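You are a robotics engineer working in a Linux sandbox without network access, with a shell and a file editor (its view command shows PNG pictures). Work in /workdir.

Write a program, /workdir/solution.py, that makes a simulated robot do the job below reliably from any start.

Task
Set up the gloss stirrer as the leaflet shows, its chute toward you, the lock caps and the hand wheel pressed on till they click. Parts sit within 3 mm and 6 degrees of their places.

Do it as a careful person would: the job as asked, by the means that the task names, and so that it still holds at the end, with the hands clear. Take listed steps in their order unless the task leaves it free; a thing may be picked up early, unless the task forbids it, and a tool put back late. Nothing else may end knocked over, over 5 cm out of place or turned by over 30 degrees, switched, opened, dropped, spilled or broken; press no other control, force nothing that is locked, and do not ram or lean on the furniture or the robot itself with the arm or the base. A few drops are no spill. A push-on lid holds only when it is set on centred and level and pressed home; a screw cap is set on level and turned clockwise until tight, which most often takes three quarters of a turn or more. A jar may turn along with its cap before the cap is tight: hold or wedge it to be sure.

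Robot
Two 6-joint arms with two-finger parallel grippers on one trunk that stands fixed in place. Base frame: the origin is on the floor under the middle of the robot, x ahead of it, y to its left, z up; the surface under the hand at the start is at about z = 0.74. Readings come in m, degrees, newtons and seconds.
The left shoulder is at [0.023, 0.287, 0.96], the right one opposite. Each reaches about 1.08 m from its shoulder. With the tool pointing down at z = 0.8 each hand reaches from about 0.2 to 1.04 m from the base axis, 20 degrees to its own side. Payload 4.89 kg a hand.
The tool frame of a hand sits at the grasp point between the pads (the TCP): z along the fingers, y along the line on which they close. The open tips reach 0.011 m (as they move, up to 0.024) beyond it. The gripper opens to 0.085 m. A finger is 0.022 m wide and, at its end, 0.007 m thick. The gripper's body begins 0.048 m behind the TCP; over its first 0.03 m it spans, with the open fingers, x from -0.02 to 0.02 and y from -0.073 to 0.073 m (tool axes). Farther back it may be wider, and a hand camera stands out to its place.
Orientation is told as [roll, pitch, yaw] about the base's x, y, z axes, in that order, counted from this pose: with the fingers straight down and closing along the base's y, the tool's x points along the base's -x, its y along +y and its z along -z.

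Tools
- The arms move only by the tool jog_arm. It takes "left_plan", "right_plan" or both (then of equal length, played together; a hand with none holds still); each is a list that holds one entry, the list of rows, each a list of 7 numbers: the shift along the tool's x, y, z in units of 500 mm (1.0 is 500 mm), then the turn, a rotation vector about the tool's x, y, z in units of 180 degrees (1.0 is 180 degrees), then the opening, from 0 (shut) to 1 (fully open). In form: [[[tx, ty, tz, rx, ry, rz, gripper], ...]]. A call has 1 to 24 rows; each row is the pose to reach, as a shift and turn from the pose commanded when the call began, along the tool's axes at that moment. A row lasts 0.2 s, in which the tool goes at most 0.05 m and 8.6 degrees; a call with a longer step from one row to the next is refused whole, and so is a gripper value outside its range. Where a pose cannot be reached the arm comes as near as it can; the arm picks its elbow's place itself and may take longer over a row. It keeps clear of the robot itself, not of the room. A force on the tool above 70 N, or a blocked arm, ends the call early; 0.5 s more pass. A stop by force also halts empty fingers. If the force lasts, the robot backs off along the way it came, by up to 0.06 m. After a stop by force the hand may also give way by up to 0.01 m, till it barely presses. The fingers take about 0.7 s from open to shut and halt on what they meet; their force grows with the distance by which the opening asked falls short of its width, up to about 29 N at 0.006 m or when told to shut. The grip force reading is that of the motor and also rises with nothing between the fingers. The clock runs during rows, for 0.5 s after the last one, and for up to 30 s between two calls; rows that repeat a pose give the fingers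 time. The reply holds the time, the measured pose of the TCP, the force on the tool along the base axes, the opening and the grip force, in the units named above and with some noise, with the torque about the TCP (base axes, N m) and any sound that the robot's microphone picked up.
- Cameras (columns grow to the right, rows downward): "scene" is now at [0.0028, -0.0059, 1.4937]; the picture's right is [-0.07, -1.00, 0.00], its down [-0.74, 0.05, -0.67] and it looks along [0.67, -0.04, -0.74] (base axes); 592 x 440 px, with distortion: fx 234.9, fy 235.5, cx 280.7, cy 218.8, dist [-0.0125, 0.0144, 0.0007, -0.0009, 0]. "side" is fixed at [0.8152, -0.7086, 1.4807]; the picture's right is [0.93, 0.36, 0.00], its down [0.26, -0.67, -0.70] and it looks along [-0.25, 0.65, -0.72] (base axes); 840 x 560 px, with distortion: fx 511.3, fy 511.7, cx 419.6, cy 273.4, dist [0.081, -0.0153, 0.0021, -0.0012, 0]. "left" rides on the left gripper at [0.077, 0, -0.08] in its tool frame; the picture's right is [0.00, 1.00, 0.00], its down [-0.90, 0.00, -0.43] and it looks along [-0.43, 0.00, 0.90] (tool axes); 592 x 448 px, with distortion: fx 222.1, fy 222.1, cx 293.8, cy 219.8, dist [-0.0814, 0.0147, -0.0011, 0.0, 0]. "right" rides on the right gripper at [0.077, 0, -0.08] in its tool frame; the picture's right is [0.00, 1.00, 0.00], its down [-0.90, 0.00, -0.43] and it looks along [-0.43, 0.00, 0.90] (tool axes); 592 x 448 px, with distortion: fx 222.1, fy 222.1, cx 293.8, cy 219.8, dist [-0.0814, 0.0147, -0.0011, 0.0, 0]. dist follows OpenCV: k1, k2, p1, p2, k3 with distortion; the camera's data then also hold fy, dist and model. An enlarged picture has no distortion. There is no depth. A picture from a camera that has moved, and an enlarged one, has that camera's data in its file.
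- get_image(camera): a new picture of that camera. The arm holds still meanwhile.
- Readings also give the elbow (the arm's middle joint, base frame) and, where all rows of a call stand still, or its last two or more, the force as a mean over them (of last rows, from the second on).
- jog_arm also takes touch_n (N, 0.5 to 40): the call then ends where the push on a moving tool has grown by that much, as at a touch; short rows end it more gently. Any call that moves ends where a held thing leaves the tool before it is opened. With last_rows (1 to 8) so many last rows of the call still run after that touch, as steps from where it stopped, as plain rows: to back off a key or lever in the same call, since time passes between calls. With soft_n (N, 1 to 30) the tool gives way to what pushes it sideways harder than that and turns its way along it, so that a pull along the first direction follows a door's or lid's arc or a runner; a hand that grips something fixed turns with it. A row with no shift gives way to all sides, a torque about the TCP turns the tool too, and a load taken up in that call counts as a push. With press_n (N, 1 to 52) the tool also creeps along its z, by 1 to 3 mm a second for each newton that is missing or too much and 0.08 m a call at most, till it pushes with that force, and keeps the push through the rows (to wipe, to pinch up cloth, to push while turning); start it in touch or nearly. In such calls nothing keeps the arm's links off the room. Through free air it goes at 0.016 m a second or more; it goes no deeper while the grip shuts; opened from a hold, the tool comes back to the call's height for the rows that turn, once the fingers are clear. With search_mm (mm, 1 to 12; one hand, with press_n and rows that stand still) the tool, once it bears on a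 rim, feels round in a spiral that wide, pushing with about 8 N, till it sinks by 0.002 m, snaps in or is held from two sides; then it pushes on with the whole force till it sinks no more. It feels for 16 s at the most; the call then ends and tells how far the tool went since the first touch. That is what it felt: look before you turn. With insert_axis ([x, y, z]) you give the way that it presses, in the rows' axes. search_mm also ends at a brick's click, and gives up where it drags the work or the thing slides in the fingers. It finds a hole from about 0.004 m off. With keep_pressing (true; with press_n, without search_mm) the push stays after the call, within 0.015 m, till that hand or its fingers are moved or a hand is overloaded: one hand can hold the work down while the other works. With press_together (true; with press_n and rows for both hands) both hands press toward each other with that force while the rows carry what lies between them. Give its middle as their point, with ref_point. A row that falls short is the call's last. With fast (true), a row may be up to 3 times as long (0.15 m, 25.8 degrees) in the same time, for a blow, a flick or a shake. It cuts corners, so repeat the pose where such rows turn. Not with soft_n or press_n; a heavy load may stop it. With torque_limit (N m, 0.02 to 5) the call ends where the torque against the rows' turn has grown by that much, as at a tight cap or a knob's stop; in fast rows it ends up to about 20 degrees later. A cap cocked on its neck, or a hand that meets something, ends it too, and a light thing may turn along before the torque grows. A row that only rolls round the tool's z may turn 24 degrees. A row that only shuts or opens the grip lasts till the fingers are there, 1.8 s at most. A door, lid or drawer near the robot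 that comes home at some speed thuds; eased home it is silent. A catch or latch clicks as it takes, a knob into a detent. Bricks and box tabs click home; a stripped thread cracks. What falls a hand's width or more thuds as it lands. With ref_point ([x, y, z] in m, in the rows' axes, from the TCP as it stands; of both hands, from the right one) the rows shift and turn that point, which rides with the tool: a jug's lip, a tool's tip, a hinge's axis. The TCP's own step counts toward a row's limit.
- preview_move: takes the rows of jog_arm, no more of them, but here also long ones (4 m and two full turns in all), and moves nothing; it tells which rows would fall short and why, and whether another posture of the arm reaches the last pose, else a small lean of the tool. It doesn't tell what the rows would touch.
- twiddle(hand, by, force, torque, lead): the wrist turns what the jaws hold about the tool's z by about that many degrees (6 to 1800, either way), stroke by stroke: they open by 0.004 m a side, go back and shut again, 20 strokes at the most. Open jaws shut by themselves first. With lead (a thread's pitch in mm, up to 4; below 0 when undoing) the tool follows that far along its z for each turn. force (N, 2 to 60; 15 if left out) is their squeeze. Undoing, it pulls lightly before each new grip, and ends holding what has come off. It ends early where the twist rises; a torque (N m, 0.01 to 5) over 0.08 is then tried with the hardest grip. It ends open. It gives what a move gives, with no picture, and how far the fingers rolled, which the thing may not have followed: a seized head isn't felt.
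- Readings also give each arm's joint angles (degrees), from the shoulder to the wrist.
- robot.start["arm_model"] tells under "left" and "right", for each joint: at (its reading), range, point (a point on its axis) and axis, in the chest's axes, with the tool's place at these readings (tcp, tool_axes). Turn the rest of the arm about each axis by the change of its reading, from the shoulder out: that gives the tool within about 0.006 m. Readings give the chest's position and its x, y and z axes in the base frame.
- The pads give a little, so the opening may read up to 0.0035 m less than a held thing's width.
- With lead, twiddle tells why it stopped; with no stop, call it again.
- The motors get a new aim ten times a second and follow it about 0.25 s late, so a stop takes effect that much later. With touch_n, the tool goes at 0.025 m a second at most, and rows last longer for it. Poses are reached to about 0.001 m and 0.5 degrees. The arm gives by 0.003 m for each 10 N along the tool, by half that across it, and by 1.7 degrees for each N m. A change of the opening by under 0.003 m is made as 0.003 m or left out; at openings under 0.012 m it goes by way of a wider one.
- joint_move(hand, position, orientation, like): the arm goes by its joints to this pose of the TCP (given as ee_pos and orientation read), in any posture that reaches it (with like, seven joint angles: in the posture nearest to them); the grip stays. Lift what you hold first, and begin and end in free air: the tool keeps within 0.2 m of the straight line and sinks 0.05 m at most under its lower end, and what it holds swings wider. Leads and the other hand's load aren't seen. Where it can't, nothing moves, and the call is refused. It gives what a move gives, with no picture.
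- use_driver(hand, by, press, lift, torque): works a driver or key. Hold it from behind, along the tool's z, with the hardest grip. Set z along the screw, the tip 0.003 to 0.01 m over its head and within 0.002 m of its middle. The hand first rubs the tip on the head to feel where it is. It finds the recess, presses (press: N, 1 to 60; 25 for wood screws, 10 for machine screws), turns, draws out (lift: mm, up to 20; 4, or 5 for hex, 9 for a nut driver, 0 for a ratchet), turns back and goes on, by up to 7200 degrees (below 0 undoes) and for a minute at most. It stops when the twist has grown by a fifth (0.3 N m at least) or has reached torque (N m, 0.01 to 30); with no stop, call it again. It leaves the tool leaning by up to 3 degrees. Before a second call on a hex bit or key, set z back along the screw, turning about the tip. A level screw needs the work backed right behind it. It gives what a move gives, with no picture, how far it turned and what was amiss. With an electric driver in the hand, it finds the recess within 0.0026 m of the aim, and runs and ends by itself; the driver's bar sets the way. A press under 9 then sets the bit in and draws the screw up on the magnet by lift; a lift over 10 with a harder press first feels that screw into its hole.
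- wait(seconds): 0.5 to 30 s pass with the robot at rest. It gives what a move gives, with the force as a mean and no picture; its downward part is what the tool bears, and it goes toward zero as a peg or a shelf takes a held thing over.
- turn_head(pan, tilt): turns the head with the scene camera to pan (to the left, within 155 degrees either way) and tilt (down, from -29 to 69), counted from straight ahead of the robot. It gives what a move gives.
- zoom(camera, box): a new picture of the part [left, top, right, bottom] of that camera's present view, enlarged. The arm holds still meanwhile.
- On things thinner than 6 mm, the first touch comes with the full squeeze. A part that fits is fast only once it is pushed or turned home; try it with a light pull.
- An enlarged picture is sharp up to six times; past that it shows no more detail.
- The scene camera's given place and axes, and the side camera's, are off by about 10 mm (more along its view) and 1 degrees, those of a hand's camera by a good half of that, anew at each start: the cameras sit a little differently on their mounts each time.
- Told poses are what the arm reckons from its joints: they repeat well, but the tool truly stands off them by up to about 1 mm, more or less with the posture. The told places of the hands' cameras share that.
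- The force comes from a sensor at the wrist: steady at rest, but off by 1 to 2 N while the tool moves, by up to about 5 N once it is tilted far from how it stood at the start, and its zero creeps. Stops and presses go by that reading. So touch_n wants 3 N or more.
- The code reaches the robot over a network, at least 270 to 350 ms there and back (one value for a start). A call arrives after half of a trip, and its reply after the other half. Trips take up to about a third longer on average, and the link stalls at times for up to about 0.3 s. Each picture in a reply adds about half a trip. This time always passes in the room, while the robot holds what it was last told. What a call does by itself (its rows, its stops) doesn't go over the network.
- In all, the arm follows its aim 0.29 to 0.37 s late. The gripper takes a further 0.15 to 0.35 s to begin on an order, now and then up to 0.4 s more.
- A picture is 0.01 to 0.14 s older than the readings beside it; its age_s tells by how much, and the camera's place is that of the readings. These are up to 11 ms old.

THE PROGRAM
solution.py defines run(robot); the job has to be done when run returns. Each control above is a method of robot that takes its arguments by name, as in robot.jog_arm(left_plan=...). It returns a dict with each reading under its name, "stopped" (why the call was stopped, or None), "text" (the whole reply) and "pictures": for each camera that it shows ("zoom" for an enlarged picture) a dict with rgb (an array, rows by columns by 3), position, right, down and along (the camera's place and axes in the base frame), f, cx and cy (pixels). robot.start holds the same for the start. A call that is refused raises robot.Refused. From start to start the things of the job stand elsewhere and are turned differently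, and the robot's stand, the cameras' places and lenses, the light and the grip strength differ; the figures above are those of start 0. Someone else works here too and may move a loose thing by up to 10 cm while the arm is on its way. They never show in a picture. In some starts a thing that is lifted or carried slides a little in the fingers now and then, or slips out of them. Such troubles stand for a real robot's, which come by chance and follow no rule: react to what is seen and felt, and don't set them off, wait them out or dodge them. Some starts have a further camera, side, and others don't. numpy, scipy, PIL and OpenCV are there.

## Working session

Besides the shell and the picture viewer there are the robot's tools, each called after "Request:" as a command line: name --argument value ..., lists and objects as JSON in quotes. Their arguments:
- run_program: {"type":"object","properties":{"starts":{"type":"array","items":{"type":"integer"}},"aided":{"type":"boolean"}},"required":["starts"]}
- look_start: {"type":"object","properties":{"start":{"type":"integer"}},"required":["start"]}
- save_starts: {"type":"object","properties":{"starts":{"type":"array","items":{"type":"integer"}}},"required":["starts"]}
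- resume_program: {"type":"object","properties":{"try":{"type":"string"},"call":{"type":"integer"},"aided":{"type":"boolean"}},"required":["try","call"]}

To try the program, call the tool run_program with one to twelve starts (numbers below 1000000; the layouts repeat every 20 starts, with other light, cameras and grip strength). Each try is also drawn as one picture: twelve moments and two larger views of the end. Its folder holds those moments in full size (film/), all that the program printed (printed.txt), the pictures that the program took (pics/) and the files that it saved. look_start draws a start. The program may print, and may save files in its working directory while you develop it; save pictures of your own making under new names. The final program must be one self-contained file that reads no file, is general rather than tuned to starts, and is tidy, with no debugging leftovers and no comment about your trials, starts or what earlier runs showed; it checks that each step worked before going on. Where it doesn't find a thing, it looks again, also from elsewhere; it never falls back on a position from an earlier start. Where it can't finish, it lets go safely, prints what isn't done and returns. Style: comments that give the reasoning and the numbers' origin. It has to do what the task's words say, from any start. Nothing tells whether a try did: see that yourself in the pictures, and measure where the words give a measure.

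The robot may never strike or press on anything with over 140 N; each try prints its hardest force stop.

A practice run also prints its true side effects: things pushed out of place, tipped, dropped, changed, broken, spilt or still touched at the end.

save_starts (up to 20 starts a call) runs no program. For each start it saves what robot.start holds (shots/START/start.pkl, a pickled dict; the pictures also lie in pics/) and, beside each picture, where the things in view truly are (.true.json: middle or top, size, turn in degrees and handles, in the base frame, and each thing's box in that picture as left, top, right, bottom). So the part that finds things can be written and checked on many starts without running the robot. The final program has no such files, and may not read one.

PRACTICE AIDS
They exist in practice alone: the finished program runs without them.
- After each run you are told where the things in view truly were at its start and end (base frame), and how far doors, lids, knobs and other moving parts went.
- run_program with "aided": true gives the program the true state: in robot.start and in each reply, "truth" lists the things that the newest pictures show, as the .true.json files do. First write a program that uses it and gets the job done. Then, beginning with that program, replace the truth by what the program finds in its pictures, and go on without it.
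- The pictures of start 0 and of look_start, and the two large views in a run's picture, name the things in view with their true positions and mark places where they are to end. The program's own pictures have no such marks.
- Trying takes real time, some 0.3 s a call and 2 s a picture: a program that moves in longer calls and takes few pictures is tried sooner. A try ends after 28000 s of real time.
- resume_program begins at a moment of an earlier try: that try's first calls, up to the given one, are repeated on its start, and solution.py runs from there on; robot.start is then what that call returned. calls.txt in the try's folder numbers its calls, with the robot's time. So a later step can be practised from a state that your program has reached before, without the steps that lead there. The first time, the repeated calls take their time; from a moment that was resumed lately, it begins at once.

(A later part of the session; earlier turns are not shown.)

Request:
run_program --starts '[0,2,3,5,6,7,9,14,15,16]' --aided true

```text
start 0: the program crashed; ended at 0 s after 0 calls; force stops 0; side effects: none; picture: runs/006_start0/film.png
truly, at the start (base frame, m): stirrer bowl middle [0.774, 0.276, 0.777], turned -88.0 degrees; stirring paddle middle [0.641, 0.231, 0.795], turned -88.0 degrees; stirrer lid middle [0.755, -0.309, 0.757], turned -92.0 degrees; shaft bushing middle [0.627, -0.326, 0.754], turned -92.0 degrees; glitter chute middle [0.601, 0.313, 0.759], turned 93.0 degrees; lock cap middle [0.602, -0.39, 0.754], turned -92.0 degrees; lock cap middle [0.654, -0.391, 0.754], turned -92.0 degrees; hand wheel middle [0.511, -0.21, 0.76], turned 57.0 degrees; stirrer lid tray middle [0.703, -0.308, 0.746], turned -92.0 degrees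; stirrer stand middle [0.688, -0.04, 0.789], turned -90.0 degrees; bowl tray middle [0.724, 0.274, 0.751], turned -88.0 degrees; stirrer leaflet middle [0.988, -0.04, 0.873], turned -90.0 degrees
truly, at the end (base frame, m): stirrer bowl middle [0.774, 0.276, 0.777], turned -88.0 degrees; stirring paddle middle [0.641, 0.231, 0.795], turned -88.0 degrees; stirrer lid middle [0.755, -0.309, 0.757], turned -92.0 degrees; shaft bushing middle [0.627, -0.326, 0.754], turned -92.0 degrees; glitter chute middle [0.601, 0.313, 0.759], turned 93.0 degrees; lock cap middle [0.602, -0.39, 0.754], turned -92.0 degrees; lock cap middle [0.654, -0.391, 0.754], turned -92.0 degrees; hand wheel middle [0.511, -0.21, 0.76], turned 57.0 degrees; stirrer lid tray middle [0.703, -0.308, 0.746], turned -92.0 degrees; stirrer stand middle [0.688, -0.04, 0.789], turned -90.0 degrees; bowl tray middle [0.724, 0.274, 0.751], turned -88.0 degrees; stirrer leaflet middle [0.988, -0.04, 0.873], turned -90.0 degrees
Traceback (most recent call last):
  File "solution.py", line 679
    print('->',P[:3,3].round(2),rotation_of(P).round(2),'mount',h.mount_error[:3,3].round(2),rotation_of(h.mount_error).round(2),[round(float(np.median(abs(((v.project(apply(P,t[0]))-t[1])*t[2]).sum(1))[t[3]]))),2) for v,t in zip(views,traces)])
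                                                                                                                                                                                                                     ^
SyntaxError: closing parenthesis ')' does not match opening parenthesis '['

start 2: the program crashed; ended at 0 s after 0 calls; force stops 0; side effects: none; picture: runs/006_start2/film.png
truly, at the start (base frame, m): stirrer bowl middle [0.718, 0.265, 0.777], turned -91.0 degrees; stirring paddle middle [0.582, 0.227, 0.795], turned -91.0 degrees; stirrer lid middle [0.715, -0.252, 0.757], turned -84.0 degrees; shaft bushing middle [0.591, -0.286, 0.754], turned -84.0 degrees; glitter chute middle [0.553, 0.335, 0.757], turned 70.0 degrees; lock cap middle [0.575, -0.353, 0.754], turned -84.0 degrees; lock cap middle [0.627, -0.347, 0.754], turned -84.0 degrees; hand wheel middle [0.427, -0.145, 0.76], turned 71.0 degrees; bowl tray middle [0.668, 0.265, 0.751], turned -91.0 degrees; stirrer lid tray middle [0.663, -0.258, 0.746], turned -84.0 degrees; stirrer stand middle [0.638, 0.01, 0.789], turned -90.0 degrees; dishtowel middle [0.674, 0.626, 0.759], its own corners [[0.647, 0.711, 0.743], [0.568, 0.553, 0.743], [0.762, 0.535, 0.743], [0.71, 0.762, 0.743]], 31% lying open
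truly, at the end (base frame, m): stirrer bowl middle [0.718, 0.265, 0.777], turned -91.0 degrees; stirring paddle middle [0.582, 0.227, 0.795], turned -91.0 degrees; stirrer lid middle [0.715, -0.252, 0.757], turned -84.0 degrees; shaft bushing middle [0.591, -0.286, 0.754], turned -84.0 degrees; glitter chute middle [0.553, 0.335, 0.757], turned 70.0 degrees; lock cap middle [0.575, -0.353, 0.754], turned -84.0 degrees; lock cap middle [0.627, -0.347, 0.754], turned -84.0 degrees; hand wheel middle [0.427, -0.145, 0.76], turned 71.0 degrees; bowl tray middle [0.668, 0.265, 0.751], turned -91.0 degrees; stirrer lid tray middle [0.663, -0.258, 0.746], turned -84.0 degrees; stirrer stand middle [0.638, 0.01, 0.789], turned -90.0 degrees; dishtowel middle [0.674, 0.626, 0.759], its own corners [[0.647, 0.711, 0.743], [0.568, 0.553, 0.743], [0.762, 0.535, 0.743], [0.71, 0.762, 0.743]], 31% lying open
Traceback (most recent call last):
  File "solution.py", line 679
    print('->',P[:3,3].round(2),rotation_of(P).round(2),'mount',h.mount_error[:3,3].round(2),rotation_of(h.mount_error).round(2),[round(float(np.median(abs(((v.project(apply(P,t[0]))-t[1])*t[2]).sum(1))[t[3]]))),2) for v,t in zip(views,traces)])
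                                                                                                                                                                                                                     ^
SyntaxError: closing parenthesis ')' does not match opening parenthesis '['

start 3: the program crashed; ended at 0 s after 0 calls; force stops 0; side effects: none; picture: runs/006_start3/film.png
truly, at the start (base frame, m): stirrer bowl middle [0.676, 0.255, 0.777], turned -93.0 degrees; stirring paddle middle [0.539, 0.222, 0.795], turned -93.0 degrees; stirrer lid middle [0.655, -0.305, 0.757], turned -94.0 degrees; shaft bushing middle [0.527, -0.316, 0.754], turned -94.0 degrees; glitter chute middle [0.49, 0.211, 0.767], turned -112.0 degrees; lock cap middle [0.5, -0.379, 0.754], turned -94.0 degrees; lock cap middle [0.552, -0.383, 0.754], turned -94.0 degrees; hand wheel middle [0.46, -0.118, 0.76], turned -43.0 degrees; stirrer lid tray middle [0.603, -0.301, 0.746], turned -94.0 degrees; bowl tray middle [0.626, 0.258, 0.751], turned -93.0 degrees; stirrer stand middle [0.588, 0.01, 0.789], turned -90.0 degrees; stirrer leaflet middle [0.888, 0.016, 0.873], turned -92.0 degrees
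truly, at the end (base frame, m): stirrer bowl middle [0.676, 0.255, 0.777], turned -93.0 degrees; stirring paddle middle [0.539, 0.222, 0.795], turned -93.0 degrees; stirrer lid middle [0.655, -0.305, 0.757], turned -94.0 degrees; shaft bushing middle [0.527, -0.316, 0.754], turned -94.0 degrees; glitter chute middle [0.49, 0.211, 0.767], turned -112.0 degrees; lock cap middle [0.5, -0.379, 0.754], turned -94.0 degrees; lock cap middle [0.552, -0.383, 0.754], turned -94.0 degrees; hand wheel middle [0.46, -0.118, 0.76], turned -43.0 degrees; stirrer lid tray middle [0.603, -0.301, 0.746], turned -94.0 degrees; bowl tray middle [0.626, 0.258, 0.751], turned -93.0 degrees; stirrer stand middle [0.588, 0.01, 0.789], turned -90.0 degrees; stirrer leaflet middle [0.888, 0.016, 0.873], turned -92.0 degrees
Traceback (most recent call last):
  File "solution.py", line 679
    print('->',P[:3,3].round(2),rotation_of(P).round(2),'mount',h.mount_error[:3,3].round(2),rotation_of(h.mount_error).round(2),[round(float(np.median(abs(((v.project(apply(P,t[0]))-t[1])*t[2]).sum(1))[t[3]]))),2) for v,t in zip(views,traces)])
                                                                                                                                                                                                                     ^
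SyntaxError: closing parenthesis ')' does not match opening parenthesis '['

start 5: the program crashed; ended at 0 s after 0 calls; force stops 0; side effects: none; picture: runs/006_start5/film.png
truly, at the start (base frame, m): stirrer bowl middle [0.737, 0.216, 0.777], turned -97.0 degrees; stirring paddle middle [0.598, 0.193, 0.795], turned -97.0 degrees; stirrer lid middle [0.761, -0.361, 0.757], turned -97.0 degrees; shaft bushing middle [0.632, -0.364, 0.754], turned -97.0 degrees; glitter chute middle [0.612, 0.368, 0.757], turned -83.0 degrees; lock cap middle [0.601, -0.426, 0.754], turned -97.0 degrees; lock cap middle [0.653, -0.432, 0.754], turned -97.0 degrees; hand wheel middle [0.608, -0.287, 0.764], turned -122.0 degrees; bowl tray middle [0.687, 0.222, 0.751], turned -97.0 degrees; stirrer lid tray middle [0.709, -0.354, 0.746], turned -97.0 degrees; stirrer stand middle [0.688, -0.04, 0.789], turned -90.0 degrees; stirrer leaflet middle [0.992, -0.017, 0.873], turned -89.0 degrees
truly, at the end (base frame, m): stirrer bowl middle [0.737, 0.216, 0.777], turned -97.0 degrees; stirring paddle middle [0.598, 0.193, 0.795], turned -97.0 degrees; stirrer lid middle [0.761, -0.361, 0.757], turned -97.0 degrees; shaft bushing middle [0.632, -0.364, 0.754], turned -97.0 degrees; glitter chute middle [0.612, 0.368, 0.757], turned -83.0 degrees; lock cap middle [0.601, -0.426, 0.754], turned -97.0 degrees; lock cap middle [0.653, -0.432, 0.754], turned -97.0 degrees; hand wheel middle [0.608, -0.287, 0.764], turned -122.0 degrees; bowl tray middle [0.687, 0.222, 0.751], turned -97.0 degrees; stirrer lid tray middle [0.709, -0.354, 0.746], turned -97.0 degrees; stirrer stand middle [0.688, -0.04, 0.789], turned -90.0 degrees; stirrer leaflet middle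 [0.992, -0.017, 0.873], turned -89.0 degrees
Traceback (most recent call last):
  File "solution.py", line 679
    print('->',P[:3,3].round(2),rotation_of(P).round(2),'mount',h.mount_error[:3,3].round(2),rotation_of(h.mount_error).round(2),[round(float(np.median(abs(((v.project(apply(P,t[0]))-t[1])*t[2]).sum(1))[t[3]]))),2) for v,t in zip(views,traces)])
                                                                                                                                                                                                                     ^
SyntaxError: closing parenthesis ')' does not match opening parenthesis '['

start 6: the program crashed; ended at 0 s after 0 calls; force stops 0; side effects: none; picture: runs/006_start6/film.png
truly, at the start (base frame, m): stirrer bowl middle [0.765, 0.161, 0.777], turned -92.0 degrees; stirring paddle middle [0.628, 0.126, 0.795], turned -92.0 degrees; stirrer lid middle [0.755, -0.374, 0.757], turned -96.0 degrees; shaft bushing middle [0.626, -0.382, 0.754], turned -96.0 degrees; glitter chute middle [0.683, 0.356, 0.755], turned 18.0 degrees; lock cap middle [0.597, -0.445, 0.754], turned -96.0 degrees; lock cap middle [0.649, -0.45, 0.754], turned -96.0 degrees; hand wheel middle [0.613, -0.288, 0.764], turned 52.0 degrees; stirrer lid tray middle [0.703, -0.369, 0.746], turned -96.0 degrees; bowl tray middle [0.715, 0.163, 0.751], turned -92.0 degrees; stirrer stand middle [0.688, -0.09, 0.789], turned -90.0 degrees
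truly, at the end (base frame, m): stirrer bowl middle [0.765, 0.161, 0.777], turned -92.0 degrees; stirring paddle middle [0.628, 0.126, 0.795], turned -92.0 degrees; stirrer lid middle [0.755, -0.374, 0.757], turned -96.0 degrees; shaft bushing middle [0.626, -0.382, 0.754], turned -96.0 degrees; glitter chute middle [0.683, 0.356, 0.755], turned 18.0 degrees; lock cap middle [0.597, -0.445, 0.754], turned -96.0 degrees; lock cap middle [0.649, -0.45, 0.754], turned -96.0 degrees; hand wheel middle [0.613, -0.288, 0.764], turned 52.0 degrees; stirrer lid tray middle [0.703, -0.369, 0.746], turned -96.0 degrees; bowl tray middle [0.715, 0.163, 0.751], turned -92.0 degrees; stirrer stand middle [0.688, -0.09, 0.789], turned -90.0 degrees
Traceback (most recent call last):
  File "solution.py", line 679
    print('->',P[:3,3].round(2),rotation_of(P).round(2),'mount',h.mount_error[:3,3].round(2),rotation_of(h.mount_error).round(2),[round(float(np.median(abs(((v.project(apply(P,t[0]))-t[1])*t[2]).sum(1))[t[3]]))),2) for v,t in zip(views,traces)])
                                                                                                                                                                                                                     ^
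SyntaxError: closing parenthesis ')' does not match opening parenthesis '['

start 7: the program crashed; ended at 0 s after 0 calls; force stops 0; side effects: none; picture: runs/006_start7/film.png
truly, at the start (base frame, m): stirrer bowl middle [0.769, 0.219, 0.777], turned -84.0 degrees; stirring paddle middle [0.639, 0.165, 0.795], turned -84.0 degrees; stirrer lid middle [0.811, -0.322, 0.757], turned -91.0 degrees; shaft bushing middle [0.683, -0.34, 0.754], turned -91.0 degrees; glitter chute middle [0.701, 0.352, 0.753], turned -111.0 degrees; lock cap middle [0.659, -0.405, 0.754], turned -91.0 degrees; lock cap middle [0.711, -0.406, 0.754], turned -91.0 degrees; hand wheel middle [0.536, -0.14, 0.76], turned 29.0 degrees; stirrer lid tray middle [0.759, -0.321, 0.746], turned -91.0 degrees; bowl tray middle [0.719, 0.214, 0.751], turned -84.0 degrees; stirrer stand middle [0.738, -0.04, 0.789], turned -90.0 degrees
truly, at the end (base frame, m): stirrer bowl middle [0.769, 0.219, 0.777], turned -84.0 degrees; stirring paddle middle [0.639, 0.165, 0.795], turned -84.0 degrees; stirrer lid middle [0.811, -0.322, 0.757], turned -91.0 degrees; shaft bushing middle [0.683, -0.34, 0.754], turned -91.0 degrees; glitter chute middle [0.701, 0.352, 0.753], turned -111.0 degrees; lock cap middle [0.659, -0.405, 0.754], turned -91.0 degrees; lock cap middle [0.711, -0.406, 0.754], turned -91.0 degrees; hand wheel middle [0.536, -0.14, 0.76], turned 29.0 degrees; stirrer lid tray middle [0.759, -0.321, 0.746], turned -91.0 degrees; bowl tray middle [0.719, 0.214, 0.751], turned -84.0 degrees; stirrer stand middle [0.738, -0.04, 0.789], turned -90.0 degrees
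Traceback (most recent call last):
  File "solution.py", line 679
    print('->',P[:3,3].round(2),rotation_of(P).round(2),'mount',h.mount_error[:3,3].round(2),rotation_of(h.mount_error).round(2),[round(float(np.median(abs(((v.project(apply(P,t[0]))-t[1])*t[2]).sum(1))[t[3]]))),2) for v,t in zip(views,traces)])
                                                                                                                                                                                                                     ^
SyntaxError: closing parenthesis ')' does not match opening parenthesis '['

start 9: the program crashed; ended at 0 s after 0 calls; force stops 0; side effects: none; picture: runs/006_start9/film.png
truly, at the start (base frame, m): stirrer bowl middle [0.719, 0.293, 0.777], turned -84.0 degrees; stirring paddle middle [0.589, 0.239, 0.795], turned -84.0 degrees; stirrer lid middle [0.76, -0.26, 0.757], turned -90.0 degrees; shaft bushing middle [0.633, -0.28, 0.754], turned -90.0 degrees; glitter chute middle [0.703, 0.397, 0.757], turned 177.0 degrees; lock cap middle [0.61, -0.345, 0.754], turned -90.0 degrees; lock cap middle [0.662, -0.345, 0.754], turned -90.0 degrees; hand wheel middle [0.486, -0.145, 0.76], turned 58.0 degrees; bowl tray middle [0.67, 0.288, 0.751], turned -84.0 degrees; stirrer lid tray middle [0.708, -0.26, 0.746], turned -90.0 degrees; stirrer stand middle [0.688, 0.01, 0.789], turned -90.0 degrees
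truly, at the end (base frame, m): stirrer bowl middle [0.719, 0.293, 0.777], turned -84.0 degrees; stirring paddle middle [0.589, 0.239, 0.795], turned -84.0 degrees; stirrer lid middle [0.76, -0.26, 0.757], turned -90.0 degrees; shaft bushing middle [0.633, -0.28, 0.754], turned -90.0 degrees; glitter chute middle [0.703, 0.397, 0.757], turned 177.0 degrees; lock cap middle [0.61, -0.345, 0.754], turned -90.0 degrees; lock cap middle [0.662, -0.345, 0.754], turned -90.0 degrees; hand wheel middle [0.486, -0.145, 0.76], turned 58.0 degrees; bowl tray middle [0.67, 0.288, 0.751], turned -84.0 degrees; stirrer lid tray middle [0.708, -0.26, 0.746], turned -90.0 degrees; stirrer stand middle [0.688, 0.01, 0.789], turned -90.0 degrees
Traceback (most recent call last):
  File "solution.py", line 679
    print('->',P[:3,3].round(2),rotation_of(P).round(2),'mount',h.mount_error[:3,3].round(2),rotation_of(h.mount_error).round(2),[round(float(np.median(abs(((v.project(apply(P,t[0]))-t[1])*t[2]).sum(1))[t[3]]))),2) for v,t in zip(views,traces)])
                                                                                                                                                                                                                     ^
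SyntaxError: closing parenthesis ')' does not match opening parenthesis '['

start 14: the program crashed; ended at 0 s after 0 calls; force stops 0; side effects: none; picture: runs/006_start14/film.png
truly, at the start (base frame, m): stirrer bowl middle [0.704, 0.208, 0.777], turned -88.0 degrees; stirring paddle middle [0.571, 0.163, 0.795], turned -88.0 degrees; stirrer lid middle [0.697, -0.315, 0.757], turned -90.0 degrees; shaft bushing middle [0.57, -0.334, 0.754], turned -90.0 degrees; glitter chute middle [0.551, 0.309, 0.757], turned -11.0 degrees; lock cap middle [0.546, -0.399, 0.754], turned -90.0 degrees; lock cap middle [0.598, -0.4, 0.754], turned -90.0 degrees; hand wheel middle [0.526, -0.219, 0.764], turned -31.0 degrees; bowl tray middle [0.654, 0.206, 0.751], turned -88.0 degrees; stirrer lid tray middle [0.645, -0.315, 0.746], turned -90.0 degrees; stirrer stand middle [0.638, -0.04, 0.789], turned -90.0 degrees
truly, at the end (base frame, m): stirrer bowl middle [0.704, 0.208, 0.777], turned -88.0 degrees; stirring paddle middle [0.571, 0.163, 0.795], turned -88.0 degrees; stirrer lid middle [0.697, -0.315, 0.757], turned -90.0 degrees; shaft bushing middle [0.57, -0.334, 0.754], turned -90.0 degrees; glitter chute middle [0.551, 0.309, 0.757], turned -11.0 degrees; lock cap middle [0.546, -0.399, 0.754], turned -90.0 degrees; lock cap middle [0.598, -0.4, 0.754], turned -90.0 degrees; hand wheel middle [0.526, -0.219, 0.764], turned -31.0 degrees; bowl tray middle [0.654, 0.206, 0.751], turned -88.0 degrees; stirrer lid tray middle [0.645, -0.315, 0.746], turned -90.0 degrees; stirrer stand middle [0.638, -0.04, 0.789], turned -90.0 degrees
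Traceback (most recent call last):
  File "solution.py", line 679
    print('->',P[:3,3].round(2),rotation_of(P).round(2),'mount',h.mount_error[:3,3].round(2),rotation_of(h.mount_error).round(2),[round(float(np.median(abs(((v.project(apply(P,t[0]))-t[1])*t[2]).sum(1))[t[3]]))),2) for v,t in zip(views,traces)])
                                                                                                                                                                                                                     ^
SyntaxError: closing parenthesis ')' does not match opening parenthesis '['

start 15: the program crashed; ended at 0 s after 0 calls; force stops 0; side effects: none; picture: runs/006_start15/film.png
truly, at the start (base frame, m): stirrer bowl middle [0.658, 0.355, 0.777], turned -85.0 degrees; stirring paddle middle [0.527, 0.303, 0.795], turned -85.0 degrees; stirrer lid middle [0.664, -0.201, 0.757], turned -89.0 degrees; shaft bushing middle [0.537, -0.222, 0.754], turned -89.0 degrees; glitter chute middle [0.502, 0.256, 0.757], turned -141.0 degrees; lock cap middle [0.514, -0.287, 0.754], turned -89.0 degrees; lock cap middle [0.566, -0.287, 0.754], turned -89.0 degrees; hand wheel middle [0.376, -0.114, 0.76], turned 116.0 degrees; bowl tray middle [0.609, 0.351, 0.751], turned -85.0 degrees; stirrer lid tray middle [0.612, -0.201, 0.746], turned -89.0 degrees; stirrer stand middle [0.588, 0.06, 0.789], turned -90.0 degrees; stirrer leaflet middle [0.881, 0.075, 0.873], turned -93.0 degrees; dishtowel middle [0.624, 0.676, 0.759], its own corners [[0.597, 0.761, 0.743], [0.518, 0.603, 0.743], [0.712, 0.585, 0.743], [0.66, 0.812, 0.743]], 31% lying open
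truly, at the end (base frame, m): stirrer bowl middle [0.658, 0.355, 0.777], turned -85.0 degrees; stirring paddle middle [0.527, 0.303, 0.795], turned -85.0 degrees; stirrer lid middle [0.664, -0.201, 0.757], turned -89.0 degrees; shaft bushing middle [0.537, -0.222, 0.754], turned -89.0 degrees; glitter chute middle [0.502, 0.256, 0.757], turned -141.0 degrees; lock cap middle [0.514, -0.287, 0.754], turned -89.0 degrees; lock cap middle [0.566, -0.287, 0.754], turned -89.0 degrees; hand wheel middle [0.376, -0.114, 0.76], turned 116.0 degrees; bowl tray middle [0.609, 0.351, 0.751], turned -85.0 degrees; stirrer lid tray middle [0.612, -0.201, 0.746], turned -89.0 degrees; stirrer stand middle [0.588, 0.06, 0.789], turned -90.0 degrees; stirrer leaflet middle [0.881, 0.075, 0.873], turned -93.0 degrees; dishtowel middle [0.624, 0.676, 0.759], its own corners [[0.597, 0.761, 0.743], [0.518, 0.603, 0.743], [0.712, 0.585, 0.743], [0.66, 0.812, 0.743]], 31% lying open
Traceback (most recent call last):
  File "solution.py", line 679
    print('->',P[:3,3].round(2),rotation_of(P).round(2),'mount',h.mount_error[:3,3].round(2),rotation_of(h.mount_error).round(2),[round(float(np.median(abs(((v.project(apply(P,t[0]))-t[1])*t[2]).sum(1))[t[3]]))),2) for v,t in zip(views,traces)])
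                                                                                                                                                                                                                     ^
SyntaxError: closing parenthesis ')' does not match opening parenthesis '['

start 16: the program crashed; ended at 0 s after 0 calls; force stops 0; side effects: none; picture: runs/006_start16/film.png
truly, at the start (base frame, m): stirrer bowl middle [0.71, 0.191, 0.777], turned -86.0 degrees; stirring paddle middle [0.578, 0.142, 0.795], turned -86.0 degrees; stirrer lid middle [0.711, -0.416, 0.757], turned -101.0 degrees; shaft bushing middle [0.583, -0.41, 0.754], turned -101.0 degrees; glitter chute middle [0.514, 0.096, 0.753], turned -106.0 degrees; lock cap middle [0.548, -0.47, 0.754], turned -101.0 degrees; lock cap middle [0.598, -0.48, 0.754], turned -101.0 degrees; hand wheel middle [0.46, -0.283, 0.76], turned -138.0 degrees; stirrer lid tray middle [0.66, -0.406, 0.746], turned -101.0 degrees; bowl tray middle [0.66, 0.187, 0.751], turned -86.0 degrees; stirrer stand middle [0.638, -0.09, 0.789], turned -90.0 degrees; stirrer leaflet middle [0.938, -0.09, 0.873], turned -90.0 degrees
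truly, at the end (base frame, m): stirrer bowl middle [0.71, 0.191, 0.777], turned -86.0 degrees; stirring paddle middle [0.578, 0.142, 0.795], turned -86.0 degrees; stirrer lid middle [0.711, -0.416, 0.757], turned -101.0 degrees; shaft bushing middle [0.583, -0.41, 0.754], turned -101.0 degrees; glitter chute middle [0.514, 0.096, 0.753], turned -106.0 degrees; lock cap middle [0.548, -0.47, 0.754], turned -101.0 degrees; lock cap middle [0.598, -0.48, 0.754], turned -101.0 degrees; hand wheel middle [0.46, -0.283, 0.76], turned -138.0 degrees; stirrer lid tray middle [0.66, -0.406, 0.746], turned -101.0 degrees; bowl tray middle [0.66, 0.187, 0.751], turned -86.0 degrees; stirrer stand middle [0.638, -0.09, 0.789], turned -90.0 degrees; stirrer leaflet middle [0.938, -0.09, 0.873], turned -90.0 degrees
Traceback (most recent call last):
  File "solution.py", line 679
    print('->',P[:3,3].round(2),rotation_of(P).round(2),'mount',h.mount_error[:3,3].round(2),rotation_of(h.mount_error).round(2),[round(float(np.median(abs(((v.project(apply(P,t[0]))-t[1])*t[2]).sum(1))[t[3]]))),2) for v,t in zip(views,traces)])
                                                                                                                                                                                                                     ^
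SyntaxError: closing parenthesis ')' does not match opening parenthesis '['
```

```bash
cd /workdir; ls runs; for d in $(ls -d runs/* | tail -10); do echo $d; grep -- '->' $d/printed.txt; grep -v -- '->' $d/printed.txt | awk '{printf "%s ",$2}'; echo; done
```

```text
002_start0
003_start0
004_start0
005_start0
006_start0
006_start14
006_start15
006_start16
006_start2
006_start3
006_start5
006_start6
006_start7
006_start9
runs/006_start0
    print('->',P[:3,3].round(2),rotation_of(P).round(2),'mount',h.mount_error[:3,3].round(2),rotation_of(h.mount_error).round(2),[round(float(np.median(abs(((v.project(apply(P,t[0]))-t[1])*t[2]).sum(1))[t[3]]))),2) for v,t in zip(views,traces)])
runs/006_start14
    print('->',P[:3,3].round(2),rotation_of(P).round(2),'mount',h.mount_error[:3,3].round(2),rotation_of(h.mount_error).round(2),[round(float(np.median(abs(((v.project(apply(P,t[0]))-t[1])*t[2]).sum(1))[t[3]]))),2) for v,t in zip(views,traces)])
runs/006_start15
    print('->',P[:3,3].round(2),rotation_of(P).round(2),'mount',h.mount_error[:3,3].round(2),rotation_of(h.mount_error).round(2),[round(float(np.median(abs(((v.project(apply(P,t[0]))-t[1])*t[2]).sum(1))[t[3]]))),2) for v,t in zip(views,traces)])
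runs/006_start16
    print('->',P[:3,3].round(2),rotation_of(P).round(2),'mount',h.mount_error[:3,3].round(2),rotation_of(h.mount_error).round(2),[round(float(np.median(abs(((v.project(apply(P,t[0]))-t[1])*t[2]).sum(1))[t[3]]))),2) for v,t in zip(views,traces)])
runs/006_start2
    print('->',P[:3,3].round(2),rotation_of(P).round(2),'mount',h.mount_error[:3,3].round(2),rotation_of(h.mount_error).round(2),[round(float(np.median(abs(((v.project(apply(P,t[0]))-t[1])*t[2]).sum(1))[t[3]]))),2) for v,t in zip(views,traces)])
runs/006_start3
    print('->',P[:3,3].round(2),rotation_of(P).round(2),'mount',h.mount_error[:3,3].round(2),rotation_of(h.mount_error).round(2),[round(float(np.median(abs(((v.project(apply(P,t[0]))-t[1])*t[2]).sum(1))[t[3]]))),2) for v,t in zip(views,traces)])
runs/006_start5
    print('->',P[:3,3].round(2),rotation_of(P).round(2),'mount',h.mount_error[:3,3].round(2),rotation_of(h.mount_error).round(2),[round(float(np.median(abs(((v.project(apply(P,t[0]))-t[1])*t[2]).sum(1))[t[3]]))),2) for v,t in zip(views,traces)])
runs/006_start6
    print('->',P[:3,3].round(2),rotation_of(P).round(2),'mount',h.mount_error[:3,3].round(2),rotation_of(h.mount_error).round(2),[round(float(np.median(abs(((v.project(apply(P,t[0]))-t[1])*t[2]).sum(1))[t[3]]))),2) for v,t in zip(views,traces)])
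runs/006_start7
    print('->',P[:3,3].round(2),rotation_of(P).round(2),'mount',h.mount_error[:3,3].round(2),rotation_of(h.mount_error).round(2),[round(float(np.median(abs(((v.project(apply(P,t[0]))-t[1])*t[2]).sum(1))[t[3]]))),2) for v,t in zip(views,traces)])
runs/006_start9
    print('->',P[:3,3].round(2),rotation_of(P).round(2),'mount',h.mount_error[:3,3].round(2),rotation_of(h.mount_error).round(2),[round(float(np.median(abs(((v.project(apply(P,t[0]))-t[1])*t[2]).sum(1))[t[3]]))),2) for v,t in zip(views,traces)])
```

```bash
cd /workdir && ls -la . src dev runs && cat src/10_geometry.py src/20_parts.py
```

```text
.:
total 68
drwxr-xr-x  8 agent agent  4096 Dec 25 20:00 .
drwxr-xr-x 22 root  root   4096 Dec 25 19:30 ..
drwxr-xr-x  2 agent agent  4096 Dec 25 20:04 dev
drwxr-xr-x  2 agent agent  4096 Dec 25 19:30 pics
drwxr-xr-x 16 agent agent  4096 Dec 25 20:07 runs
drwxr-xr-x 22 agent agent  4096 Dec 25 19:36 shots
-rw-r--r--  1 agent agent 35288 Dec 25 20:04 solution.py
drwxr-xr-x  2 agent agent  4096 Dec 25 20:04 src
drwxr-xr-x  3 agent agent  4096 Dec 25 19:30 start0

dev:
total 72
drwxr-xr-x 2 agent agent 4096 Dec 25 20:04 .
drwxr-xr-x 8 agent agent 4096 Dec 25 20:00 ..
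-rw-r--r-- 1 agent agent 2298 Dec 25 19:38 base.py
-rw-r--r-- 1 agent agent 1447 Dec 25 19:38 e1.py
-rw-r--r-- 1 agent agent 1733 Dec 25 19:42 e2.py
-rw-r--r-- 1 agent agent 1481 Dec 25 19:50 e3.py
-rw-r--r-- 1 agent agent 1813 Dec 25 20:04 e4.py
-rw-r--r-- 1 agent agent  966 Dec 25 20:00 lib.py
-rw-r--r-- 1 agent agent 1229 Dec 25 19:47 meas.py
-rw-r--r-- 1 agent agent 1309 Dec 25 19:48 meas2.py
-rw-r--r-- 1 agent agent 1100 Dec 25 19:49 meas3.py
-rw-r--r-- 1 agent agent 2392 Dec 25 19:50 meas4.py
-rw-r--r-- 1 agent agent 1026 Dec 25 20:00 t1.py
-rw-r--r-- 1 agent agent  680 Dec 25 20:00 t2.py
-rw-r--r-- 1 agent agent  983 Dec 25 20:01 t3.py
-rw-r--r-- 1 agent agent  513 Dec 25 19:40 tile.py
-rw-r--r-- 1 agent agent 6626 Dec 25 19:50 vis0.py

runs:
total 64
drwxr-xr-x 16 agent agent 4096 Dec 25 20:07 .
drwxr-xr-x  8 agent agent 4096 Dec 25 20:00 ..
drwxr-xr-x  4 agent agent 4096 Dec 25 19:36 002_start0
drwxr-xr-x  4 agent agent 4096 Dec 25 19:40 003_start0
drwxr-xr-x  4 agent agent 4096 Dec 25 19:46 004_start0
drwxr-xr-x  4 agent agent 4096 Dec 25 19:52 005_start0
drwxr-xr-x  4 agent agent 4096 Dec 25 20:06 006_start0
drwxr-xr-x  4 agent agent 4096 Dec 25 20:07 006_start14
drwxr-xr-x  4 agent agent 4096 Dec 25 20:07 006_start15
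drwxr-xr-x  4 agent agent 4096 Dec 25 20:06 006_start16
drwxr-xr-x  4 agent agent 4096 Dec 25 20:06 006_start2
drwxr-xr-x  4 agent agent 4096 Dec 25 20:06 006_start3
drwxr-xr-x  4 agent agent 4096 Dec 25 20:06 006_start5
drwxr-xr-x  4 agent agent 4096 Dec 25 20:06 006_start6
drwxr-xr-x  4 agent agent 4096 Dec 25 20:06 006_start7
drwxr-xr-x  4 agent agent 4096 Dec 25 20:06 006_start9

src:
total 48
drwxr-xr-x 2 agent agent  4096 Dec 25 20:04 .
drwxr-xr-x 8 agent agent  4096 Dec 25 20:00 ..
-rw-r--r-- 1 agent agent  8127 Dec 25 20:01 10_geometry.py
-rw-r--r-- 1 agent agent  5687 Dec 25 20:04 20_parts.py
-rw-r--r-- 1 agent agent 13405 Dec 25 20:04 30_vision.py
-rw-r--r-- 1 agent agent  6256 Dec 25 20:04 40_hand.py
import cv2
import numpy as np
from numpy.linalg import inv, norm
from scipy.spatial.transform import Rotation

# ---------------------------------------------------------------- poses

UP = np.array([0.0, 0.0, 1.0])
DOWN = np.diag([-1.0, 1.0, -1.0, 1.0])      # the tool at orientation [0, 0, 0]


def shift(x=0.0, y=0.0, z=0.0):
    pose = np.eye(4)
    pose[:3, 3] = x, y, z
    return pose


def turn(x=0.0, y=0.0, z=0.0):
    """The pose that turns by this rotation vector."""
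    pose = np.eye(4)
    pose[:3, :3] = cv2.Rodrigues(np.radians([x, y, z]))[0]
    return pose


def rotation_of(pose):
    return Rotation.from_matrix(pose[:3, :3]).as_rotvec(degrees=True)


def apply(pose, points):
    return np.asarray(points, float) @ pose[:3, :3].T + pose[:3, 3]


def placed_at(pose, point):
    """The same orientation at another place."""
    pose = pose.copy()
    pose[:3, 3] = point
    return pose


def unit(vectors):
    return vectors / (norm(vectors, axis=-1, keepdims=True) + 1e-12)


def wrap(angle, period=360.0):
    return (angle + period / 2) % period - period / 2


def tilt_of(pose):
    return np.degrees(np.arccos(np.clip(pose[2, 2], -1, 1)))


def swing(a, b):
    """The shortest turn that takes direction a to direction b."""
    axis = np.cross(a, b)
    return turn(*unit(axis) * np.degrees(np.arctan2(norm(axis), a @ b)))


def yaw_of(pose):
    """The turn about the vertical that is left when the pose is set upright."""
    level = swing(pose[:3, 2], UP) @ pose
    return np.degrees(np.arctan2(level[1, 0], level[0, 0]))


# ---------------------------------------------------------------- shapes

class Shape:
    """A thing's edges, as a camera would see them, and its solid, which hides other edges.

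    turned: bodies of revolution about z, each (x, y, profile); the profile lists
            (radius, height) corners, outward along the bottom and then up the outside
    paths:  further edges, as chains of corners
    rings:  further round edges, each (x, y, z, radius)
    boxes:  further solid, each (lowest corner, highest corner)
    clear:  the thing is transparent
    """

    GRID = 4        # cells per mm of the profile rasters

    def __init__(self, turned=(), paths=(), rings=(), boxes=(), clear=False):
        self.turned = [(np.array([x, y, 0.0]), np.array(p, float)) for x, y, p in turned]
        self.boxes = np.array(boxes, float).reshape(-1, 2, 3)
        self.clear = clear
        self.round = not paths and not any(x or y for x, y, *_ in [*turned, *rings])
        self.rasters = [self._raster(profile) for _, profile in self.turned]

        # One row for each edge point: place, direction, the normals of the two faces, sharpness.
        rows, self.walls = [], []
        for origin, profile in self.turned:
            sides = np.roll(profile, -1, axis=0) - profile
            normals = unit(sides[:, ::-1] * [1, -1])
            for i, (radius, z) in enumerate(profile):
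                if radius > 0:
                    rows.append(self._circle(origin + z * UP, radius, normals[i - 1], normals[i]))
                    if normals[i, 0] > 0.3:
                        self.walls.append((origin, profile[i], sides[i], normals[i]))
        if rows:    # where a box joins a round body, the round edge is covered
            rows = [r[self.box_distance(r[:, :3]) > 0.1] for r in rows]
        rows += [self._circle(np.array(r[:3], float), r[3], (0, 1), (-1, 0)) for r in rings]
        for path in paths:
            for a, b in zip(np.array(path[:-1], float), np.array(path[1:], float)):
                count = int(np.clip(norm(b - a) / 2.5, 3, 30))
                points = a + (np.arange(count)[:, None] + 0.5) / count * (b - a)
                rows.append(np.c_[points, np.tile([*unit(b - a), 0, 0, 1, 0, 0, -1, 1], (count, 1))])
        self.edges = np.vstack(rows) if rows else np.zeros((0, 13))
        self.points = np.vstack([self.edges[:, :3], self.boxes.reshape(-1, 3)])
        self.centre = (self.points.min(axis=0) + self.points.max(axis=0)) / 2
        self.size = norm(self.points - self.centre, axis=1).max()

    def _raster(self, profile):
        """The profile, shrunk by half a mm so that an edge does not hide itself."""
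        raster = np.zeros((profile.max(axis=0)[::-1] * self.GRID + 12).astype(int), np.uint8)
        corners = np.where(profile == 0, [-5, 0], profile) * self.GRID + [0, 4]
        cv2.fillPoly(raster, [np.round(corners).astype(np.int32)], 1)
        return cv2.erode(raster, np.ones((5, 5), np.uint8)) > 0

    @staticmethod
    def _circle(middle, radius, first, second):
        count = int(np.clip(14 * np.sqrt(radius), 24, 110))
        angles = np.arange(count) * 2 * np.pi / count
        out = np.c_[np.cos(angles), np.sin(angles), 0 * angles]
        sharp = np.dot(first, second) < 0.85        # a crease of over 30 degrees shows in the shading
        return np.c_[middle + radius * out, np.cross(UP, out), first[0] * out + first[1] * UP,
                     second[0] * out + second[1] * UP, np.full(count, sharp)]

    def box_distance(self, points):
        distance = np.full(points.shape[:-1], np.inf)
        for low, high in self.boxes:
            outside = np.maximum(low - points, points - high).clip(0)
            distance = np.minimum(distance, norm(outside, axis=-1))
        return distance

    def contains(self, points):
        inside = np.zeros(points.shape[:-1], bool)
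        x, y, z = np.moveaxis(points, -1, 0)
        for (origin, _), raster in zip(self.turned, self.rasters):
            column = np.hypot(x - origin[0], y - origin[1]) * self.GRID + 0.5
            row = z * self.GRID + 4.5
            inside |= raster[row.clip(0, raster.shape[0] - 1).astype(int),
                             column.clip(0, raster.shape[1] - 1).astype(int)]
        for low, high in self.boxes + [[0.4], [-0.4]]:
            inside |= ((x > low[0]) & (x < high[0]) & (y > low[1]) & (y < high[1])
                       & (z > low[2]) & (z < high[2]))
        return inside

    def hides(self, points, eye):
        """Which of these points the solid hides from the eye (all in the shape's frame)."""
        hidden = np.zeros(len(points), bool)
        if not self.clear:
            rays = unit(eye - points)
            closest = ((self.centre - points) * rays).sum(axis=1)
            near = norm(points + closest[:, None] * rays - self.centre, axis=1) < self.size
            steps = np.arange(0, 2 * self.size, 0.6 + self.size / 80)
            along = (closest[near] - self.size).clip(0)[:, None] + steps
            inside = self.contains(points[near, None] + along[..., None] * rays[near, None])
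            hidden[near] = (inside & (along < norm(eye - points[near], axis=1)[:, None])).any(axis=1)
        return hidden

    def outline(self, eye):
        """Points and directions of the creases and silhouettes that show from the eye."""
        sight = eye - self.edges[:, :3]
        first = (sight * self.edges[:, 6:9]).sum(axis=1) > 0
        second = (sight * self.edges[:, 9:12]).sum(axis=1) > 0
        rows = [self.edges[(first != second) | (first & (self.edges[:, 12] > 0)) | self.clear, :6]]
        for origin, corner, side, normal in self.walls:
            # A cone's silhouette runs where its normal is square to the line of sight.
            x, y, z = eye - origin
            cosine = (corner[0] - normal[1] / normal[0] * (z - corner[1])) / (np.hypot(x, y) + 1e-9)
            count = int(min(norm(side) / 1.5, 16))
            if abs(cosine) < 0.97 and count > 1:
                stations = corner + (np.arange(count)[:, None] + 0.5) / count * side
                for angle in np.arctan2(y, x) + np.arccos(cosine) * np.array([1, -1]):
                    plane = np.array([[np.cos(angle), np.sin(angle), 0], UP])
                    rows.append(np.c_[origin + stations @ plane, np.tile(unit(side @ plane), (count, 1))])
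        rows = np.vstack(rows)
        rows = rows[~self.hides(rows[:, :3], eye)]
        return rows[:, :3], rows[:, 3:]


def rectangle(x0, y0, x1, y1, z):
    return [(x0, y0, z), (x1, y0, z), (x1, y1, z), (x0, y1, z), (x0, y0, z)]


# ---------------------------------------------------------------- the kit
# The sizes are those of the parts, measured with the hand cameras from several sides. Each frame
# has its origin in the middle of the part's foot; as the leaflet shows the stirrer, all the frames
# have the stand's axes: x away from the robot, y to the left, z up.

POST_Y = 83.0           # the posts, and the holes in the lid's ears
CHUTE_X = -44.0         # the lid's hole for the chute
POST = [(0, 14), (8, 14), (8, 80), (4.5, 80), (4.5, 95.5), (3, 97), (0, 97)]

STAND = Shape(
    turned=[(0, 0, [(53, 14), (61, 14), (61, 26), (56, 26)]), (0, POST_Y, POST), (0, -POST_Y, POST)],
    paths=[rectangle(-69.6, -99.6, 69.6, 99.6, 12.4)],      # the plate's edge is rounded
    boxes=[((-69, -99, 0), (69, 99, 12))])
BOWL = Shape(
    turned=[(0, 0, [(0, 3.3), (4, 3.3), (4, 24.2), (0, 24.2)])],
    rings=[(0, 0, 1.2, 52.3), (0, 0, 3.3, 49.9), (0, 0, 60.3, 68.5), (0, 0, 65.4, 68.5),
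           (0, 0, 65.4, 62.5)],
    clear=True)
PADDLE = Shape(
    turned=[(0, 0, [(0, 0), (9, 0), (9, 50), (6, 50), (6, 100.4), (4.5, 102), (0, 102)])],
    paths=[[(x, 10 * s, 2.6), (x, 45.6 * s, 2.6), (x, 51.1 * s, 35.2), (x, 10 * s, 27.8)]
           for x in (-2, 2) for s in (-1, 1)],
    boxes=[((-2, -46, 2.6), (2, 46, 28))])
LID = Shape(
    turned=[(0, 0, [(9.3, 6), (68.6, 6), (68.6, 11), (16, 11), (16, 25.6), (9.3, 25.6)])],
    paths=[[(-12, 69 * s, 11), (-12, 100 * s, 11), (12, 100 * s, 11), (12, 69 * s, 11)] for s in (-1, 1)],
    rings=[(0, POST_Y, 11, 5), (0, -POST_Y, 11, 5), (CHUTE_X, 0, 11, 8.3), (0, 0, 0, 60)],
    boxes=[((-12, 66, 6), (12, 100, 11)), ((-12, -100, 6), (12, -66, 11))])
CAP = Shape(turned=[(0, 0, [(4.8, 0), (11, 0), (11, 18), (6, 19.5), (0, 20), (0, 13), (4.8, 13)])])
BUSHING = Shape(turned=[(0, 0, [(6.3, 0), (8.85, 0), (8.85, 11.7), (13, 11.7), (13, 19.7), (6.3, 19.7)])])
WHEEL = Shape(
    turned=[(0, 0, [(6.2, 0), (11, 0), (11, 12), (25, 12), (26, 13), (26, 21), (25, 22.1), (0, 22.1),
                    (0, 10), (6.2, 10)]),
            (0, -18, [(0, 22.1), (5, 22.1), (6.5, 36.3), (5, 40), (0, 40)])],
    rings=[(0, 0, 22.2, 8)])
CHUTE = Shape(turned=[(0, 0, [(5.9, 0), (7.6, 0), (7.6, 8.4), (10.65, 8.4), (16, 19.8), (16, 30.6),
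                              (13.9, 30.6), (13.9, 19.6), (5.9, 8)])])


def tray_shape(holder):
    """A tray's raised rim; the bowl's tray also carries a block with a hole for the chute."""
    paths = [rectangle(-134, -124, 134, 124, 11)]
    if holder:
        paths.append(rectangle(-102, 63, -72, 93, 22))
    return Shape(paths=paths, rings=[(-87, 78, 22, 8.5)] if holder else [])


class Thing:
    """Something on the table: its shape, how to spot it, and where it was last seen.

    colour  the colour map in which it shows as a blob
    ring    (radius, height) of its plainest round edge
    period  the turn about its axis after which it looks the same (0 if it is round)
    rests   the tilts at which it can lie on a flat top
    """

    def __init__(self, name, shape, colour, ring, period=0, rests=(0,)):
        self.name, self.shape, self.colour, self.ring = name, shape, colour, ring
        self.period, self.rests = period, rests
        self.pose = None

    @property
    def centre(self):
        return apply(self.pose, self.shape.centre)

    @property
    def points(self):
        return apply(self.pose, self.shape.points)


class Part(Thing):
    """A thing that goes onto the stirrer.

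    mate, seat  it belongs at mate.pose @ seat
    entry       how far above its seat it can first touch
    width       its width where it is gripped, and band the heights between which it is that wide
    tips        the height on the part down to which the fingertips reach
    clicks      it has to be pressed on
    """

    def __init__(self, name, shape, mate, seat, entry, width, band, tips, clicks=False, **looks):
        super().__init__(name, shape, **looks)
        self.mate, self.seat, self.entry = mate, seat, entry
        self.width, self.band, self.tips, self.clicks = width, band, tips, clicks
        self.fitted = False


def make_kit():
    """The stand, and the parts in the order of the leaflet's steps 2 to 8."""
    stand = Thing("stand", STAND, "purple", (58, 26), period=180)
    # The bowl is wider than the gripper opens, so it is carried by the pin in its middle.
    bowl = Part("bowl", BOWL, stand, shift(z=14), entry=12, width=8, band=(4, 24), tips=6,
                colour=None, ring=(65.5, 65))
    paddle = Part("paddle", PADDLE, bowl, shift(z=3.3), entry=21, width=12, band=(50, 100), tips=72,
                  colour="pink", ring=(6, 101), period=180)
    lid = Part("lid", LID, stand, shift(z=74), entry=40, width=32, band=(11, 25.6), tips=12.5,
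               colour="purple", ring=(68.6, 11), period=360)
    caps = [Part(f"{side} lock cap", CAP, lid, shift(0, y, 11), entry=12, width=22, band=(0, 18), tips=4,
                 clicks=True, colour="black", ring=(11, 18), rests=(0, 90, 180))
            for side, y in (("left", POST_Y), ("right", -POST_Y))]
    bushing = Part("bushing", BUSHING, lid, shift(z=13.9), entry=32, width=26, band=(11.7, 19.7), tips=9,
                   colour="white", ring=(13, 19.7), rests=(0, 71, 90, 180))
    wheel = Part("hand wheel", WHEEL, lid, shift(z=35), entry=11, width=52, band=(12, 22), tips=8,
                 clicks=True, colour="black", ring=(25.5, 21.5), period=360)
    chute = Part("chute", CHUTE, lid, shift(CHUTE_X, 0, 2.6), entry=8.4, width=32, band=(19.8, 30.6), tips=17,
                 colour="yellow", ring=(15, 30.6), rests=(0, 68, 90, 180))
    return stand, [bowl, paddle, lid, *caps, bushing, wheel, chute]
```

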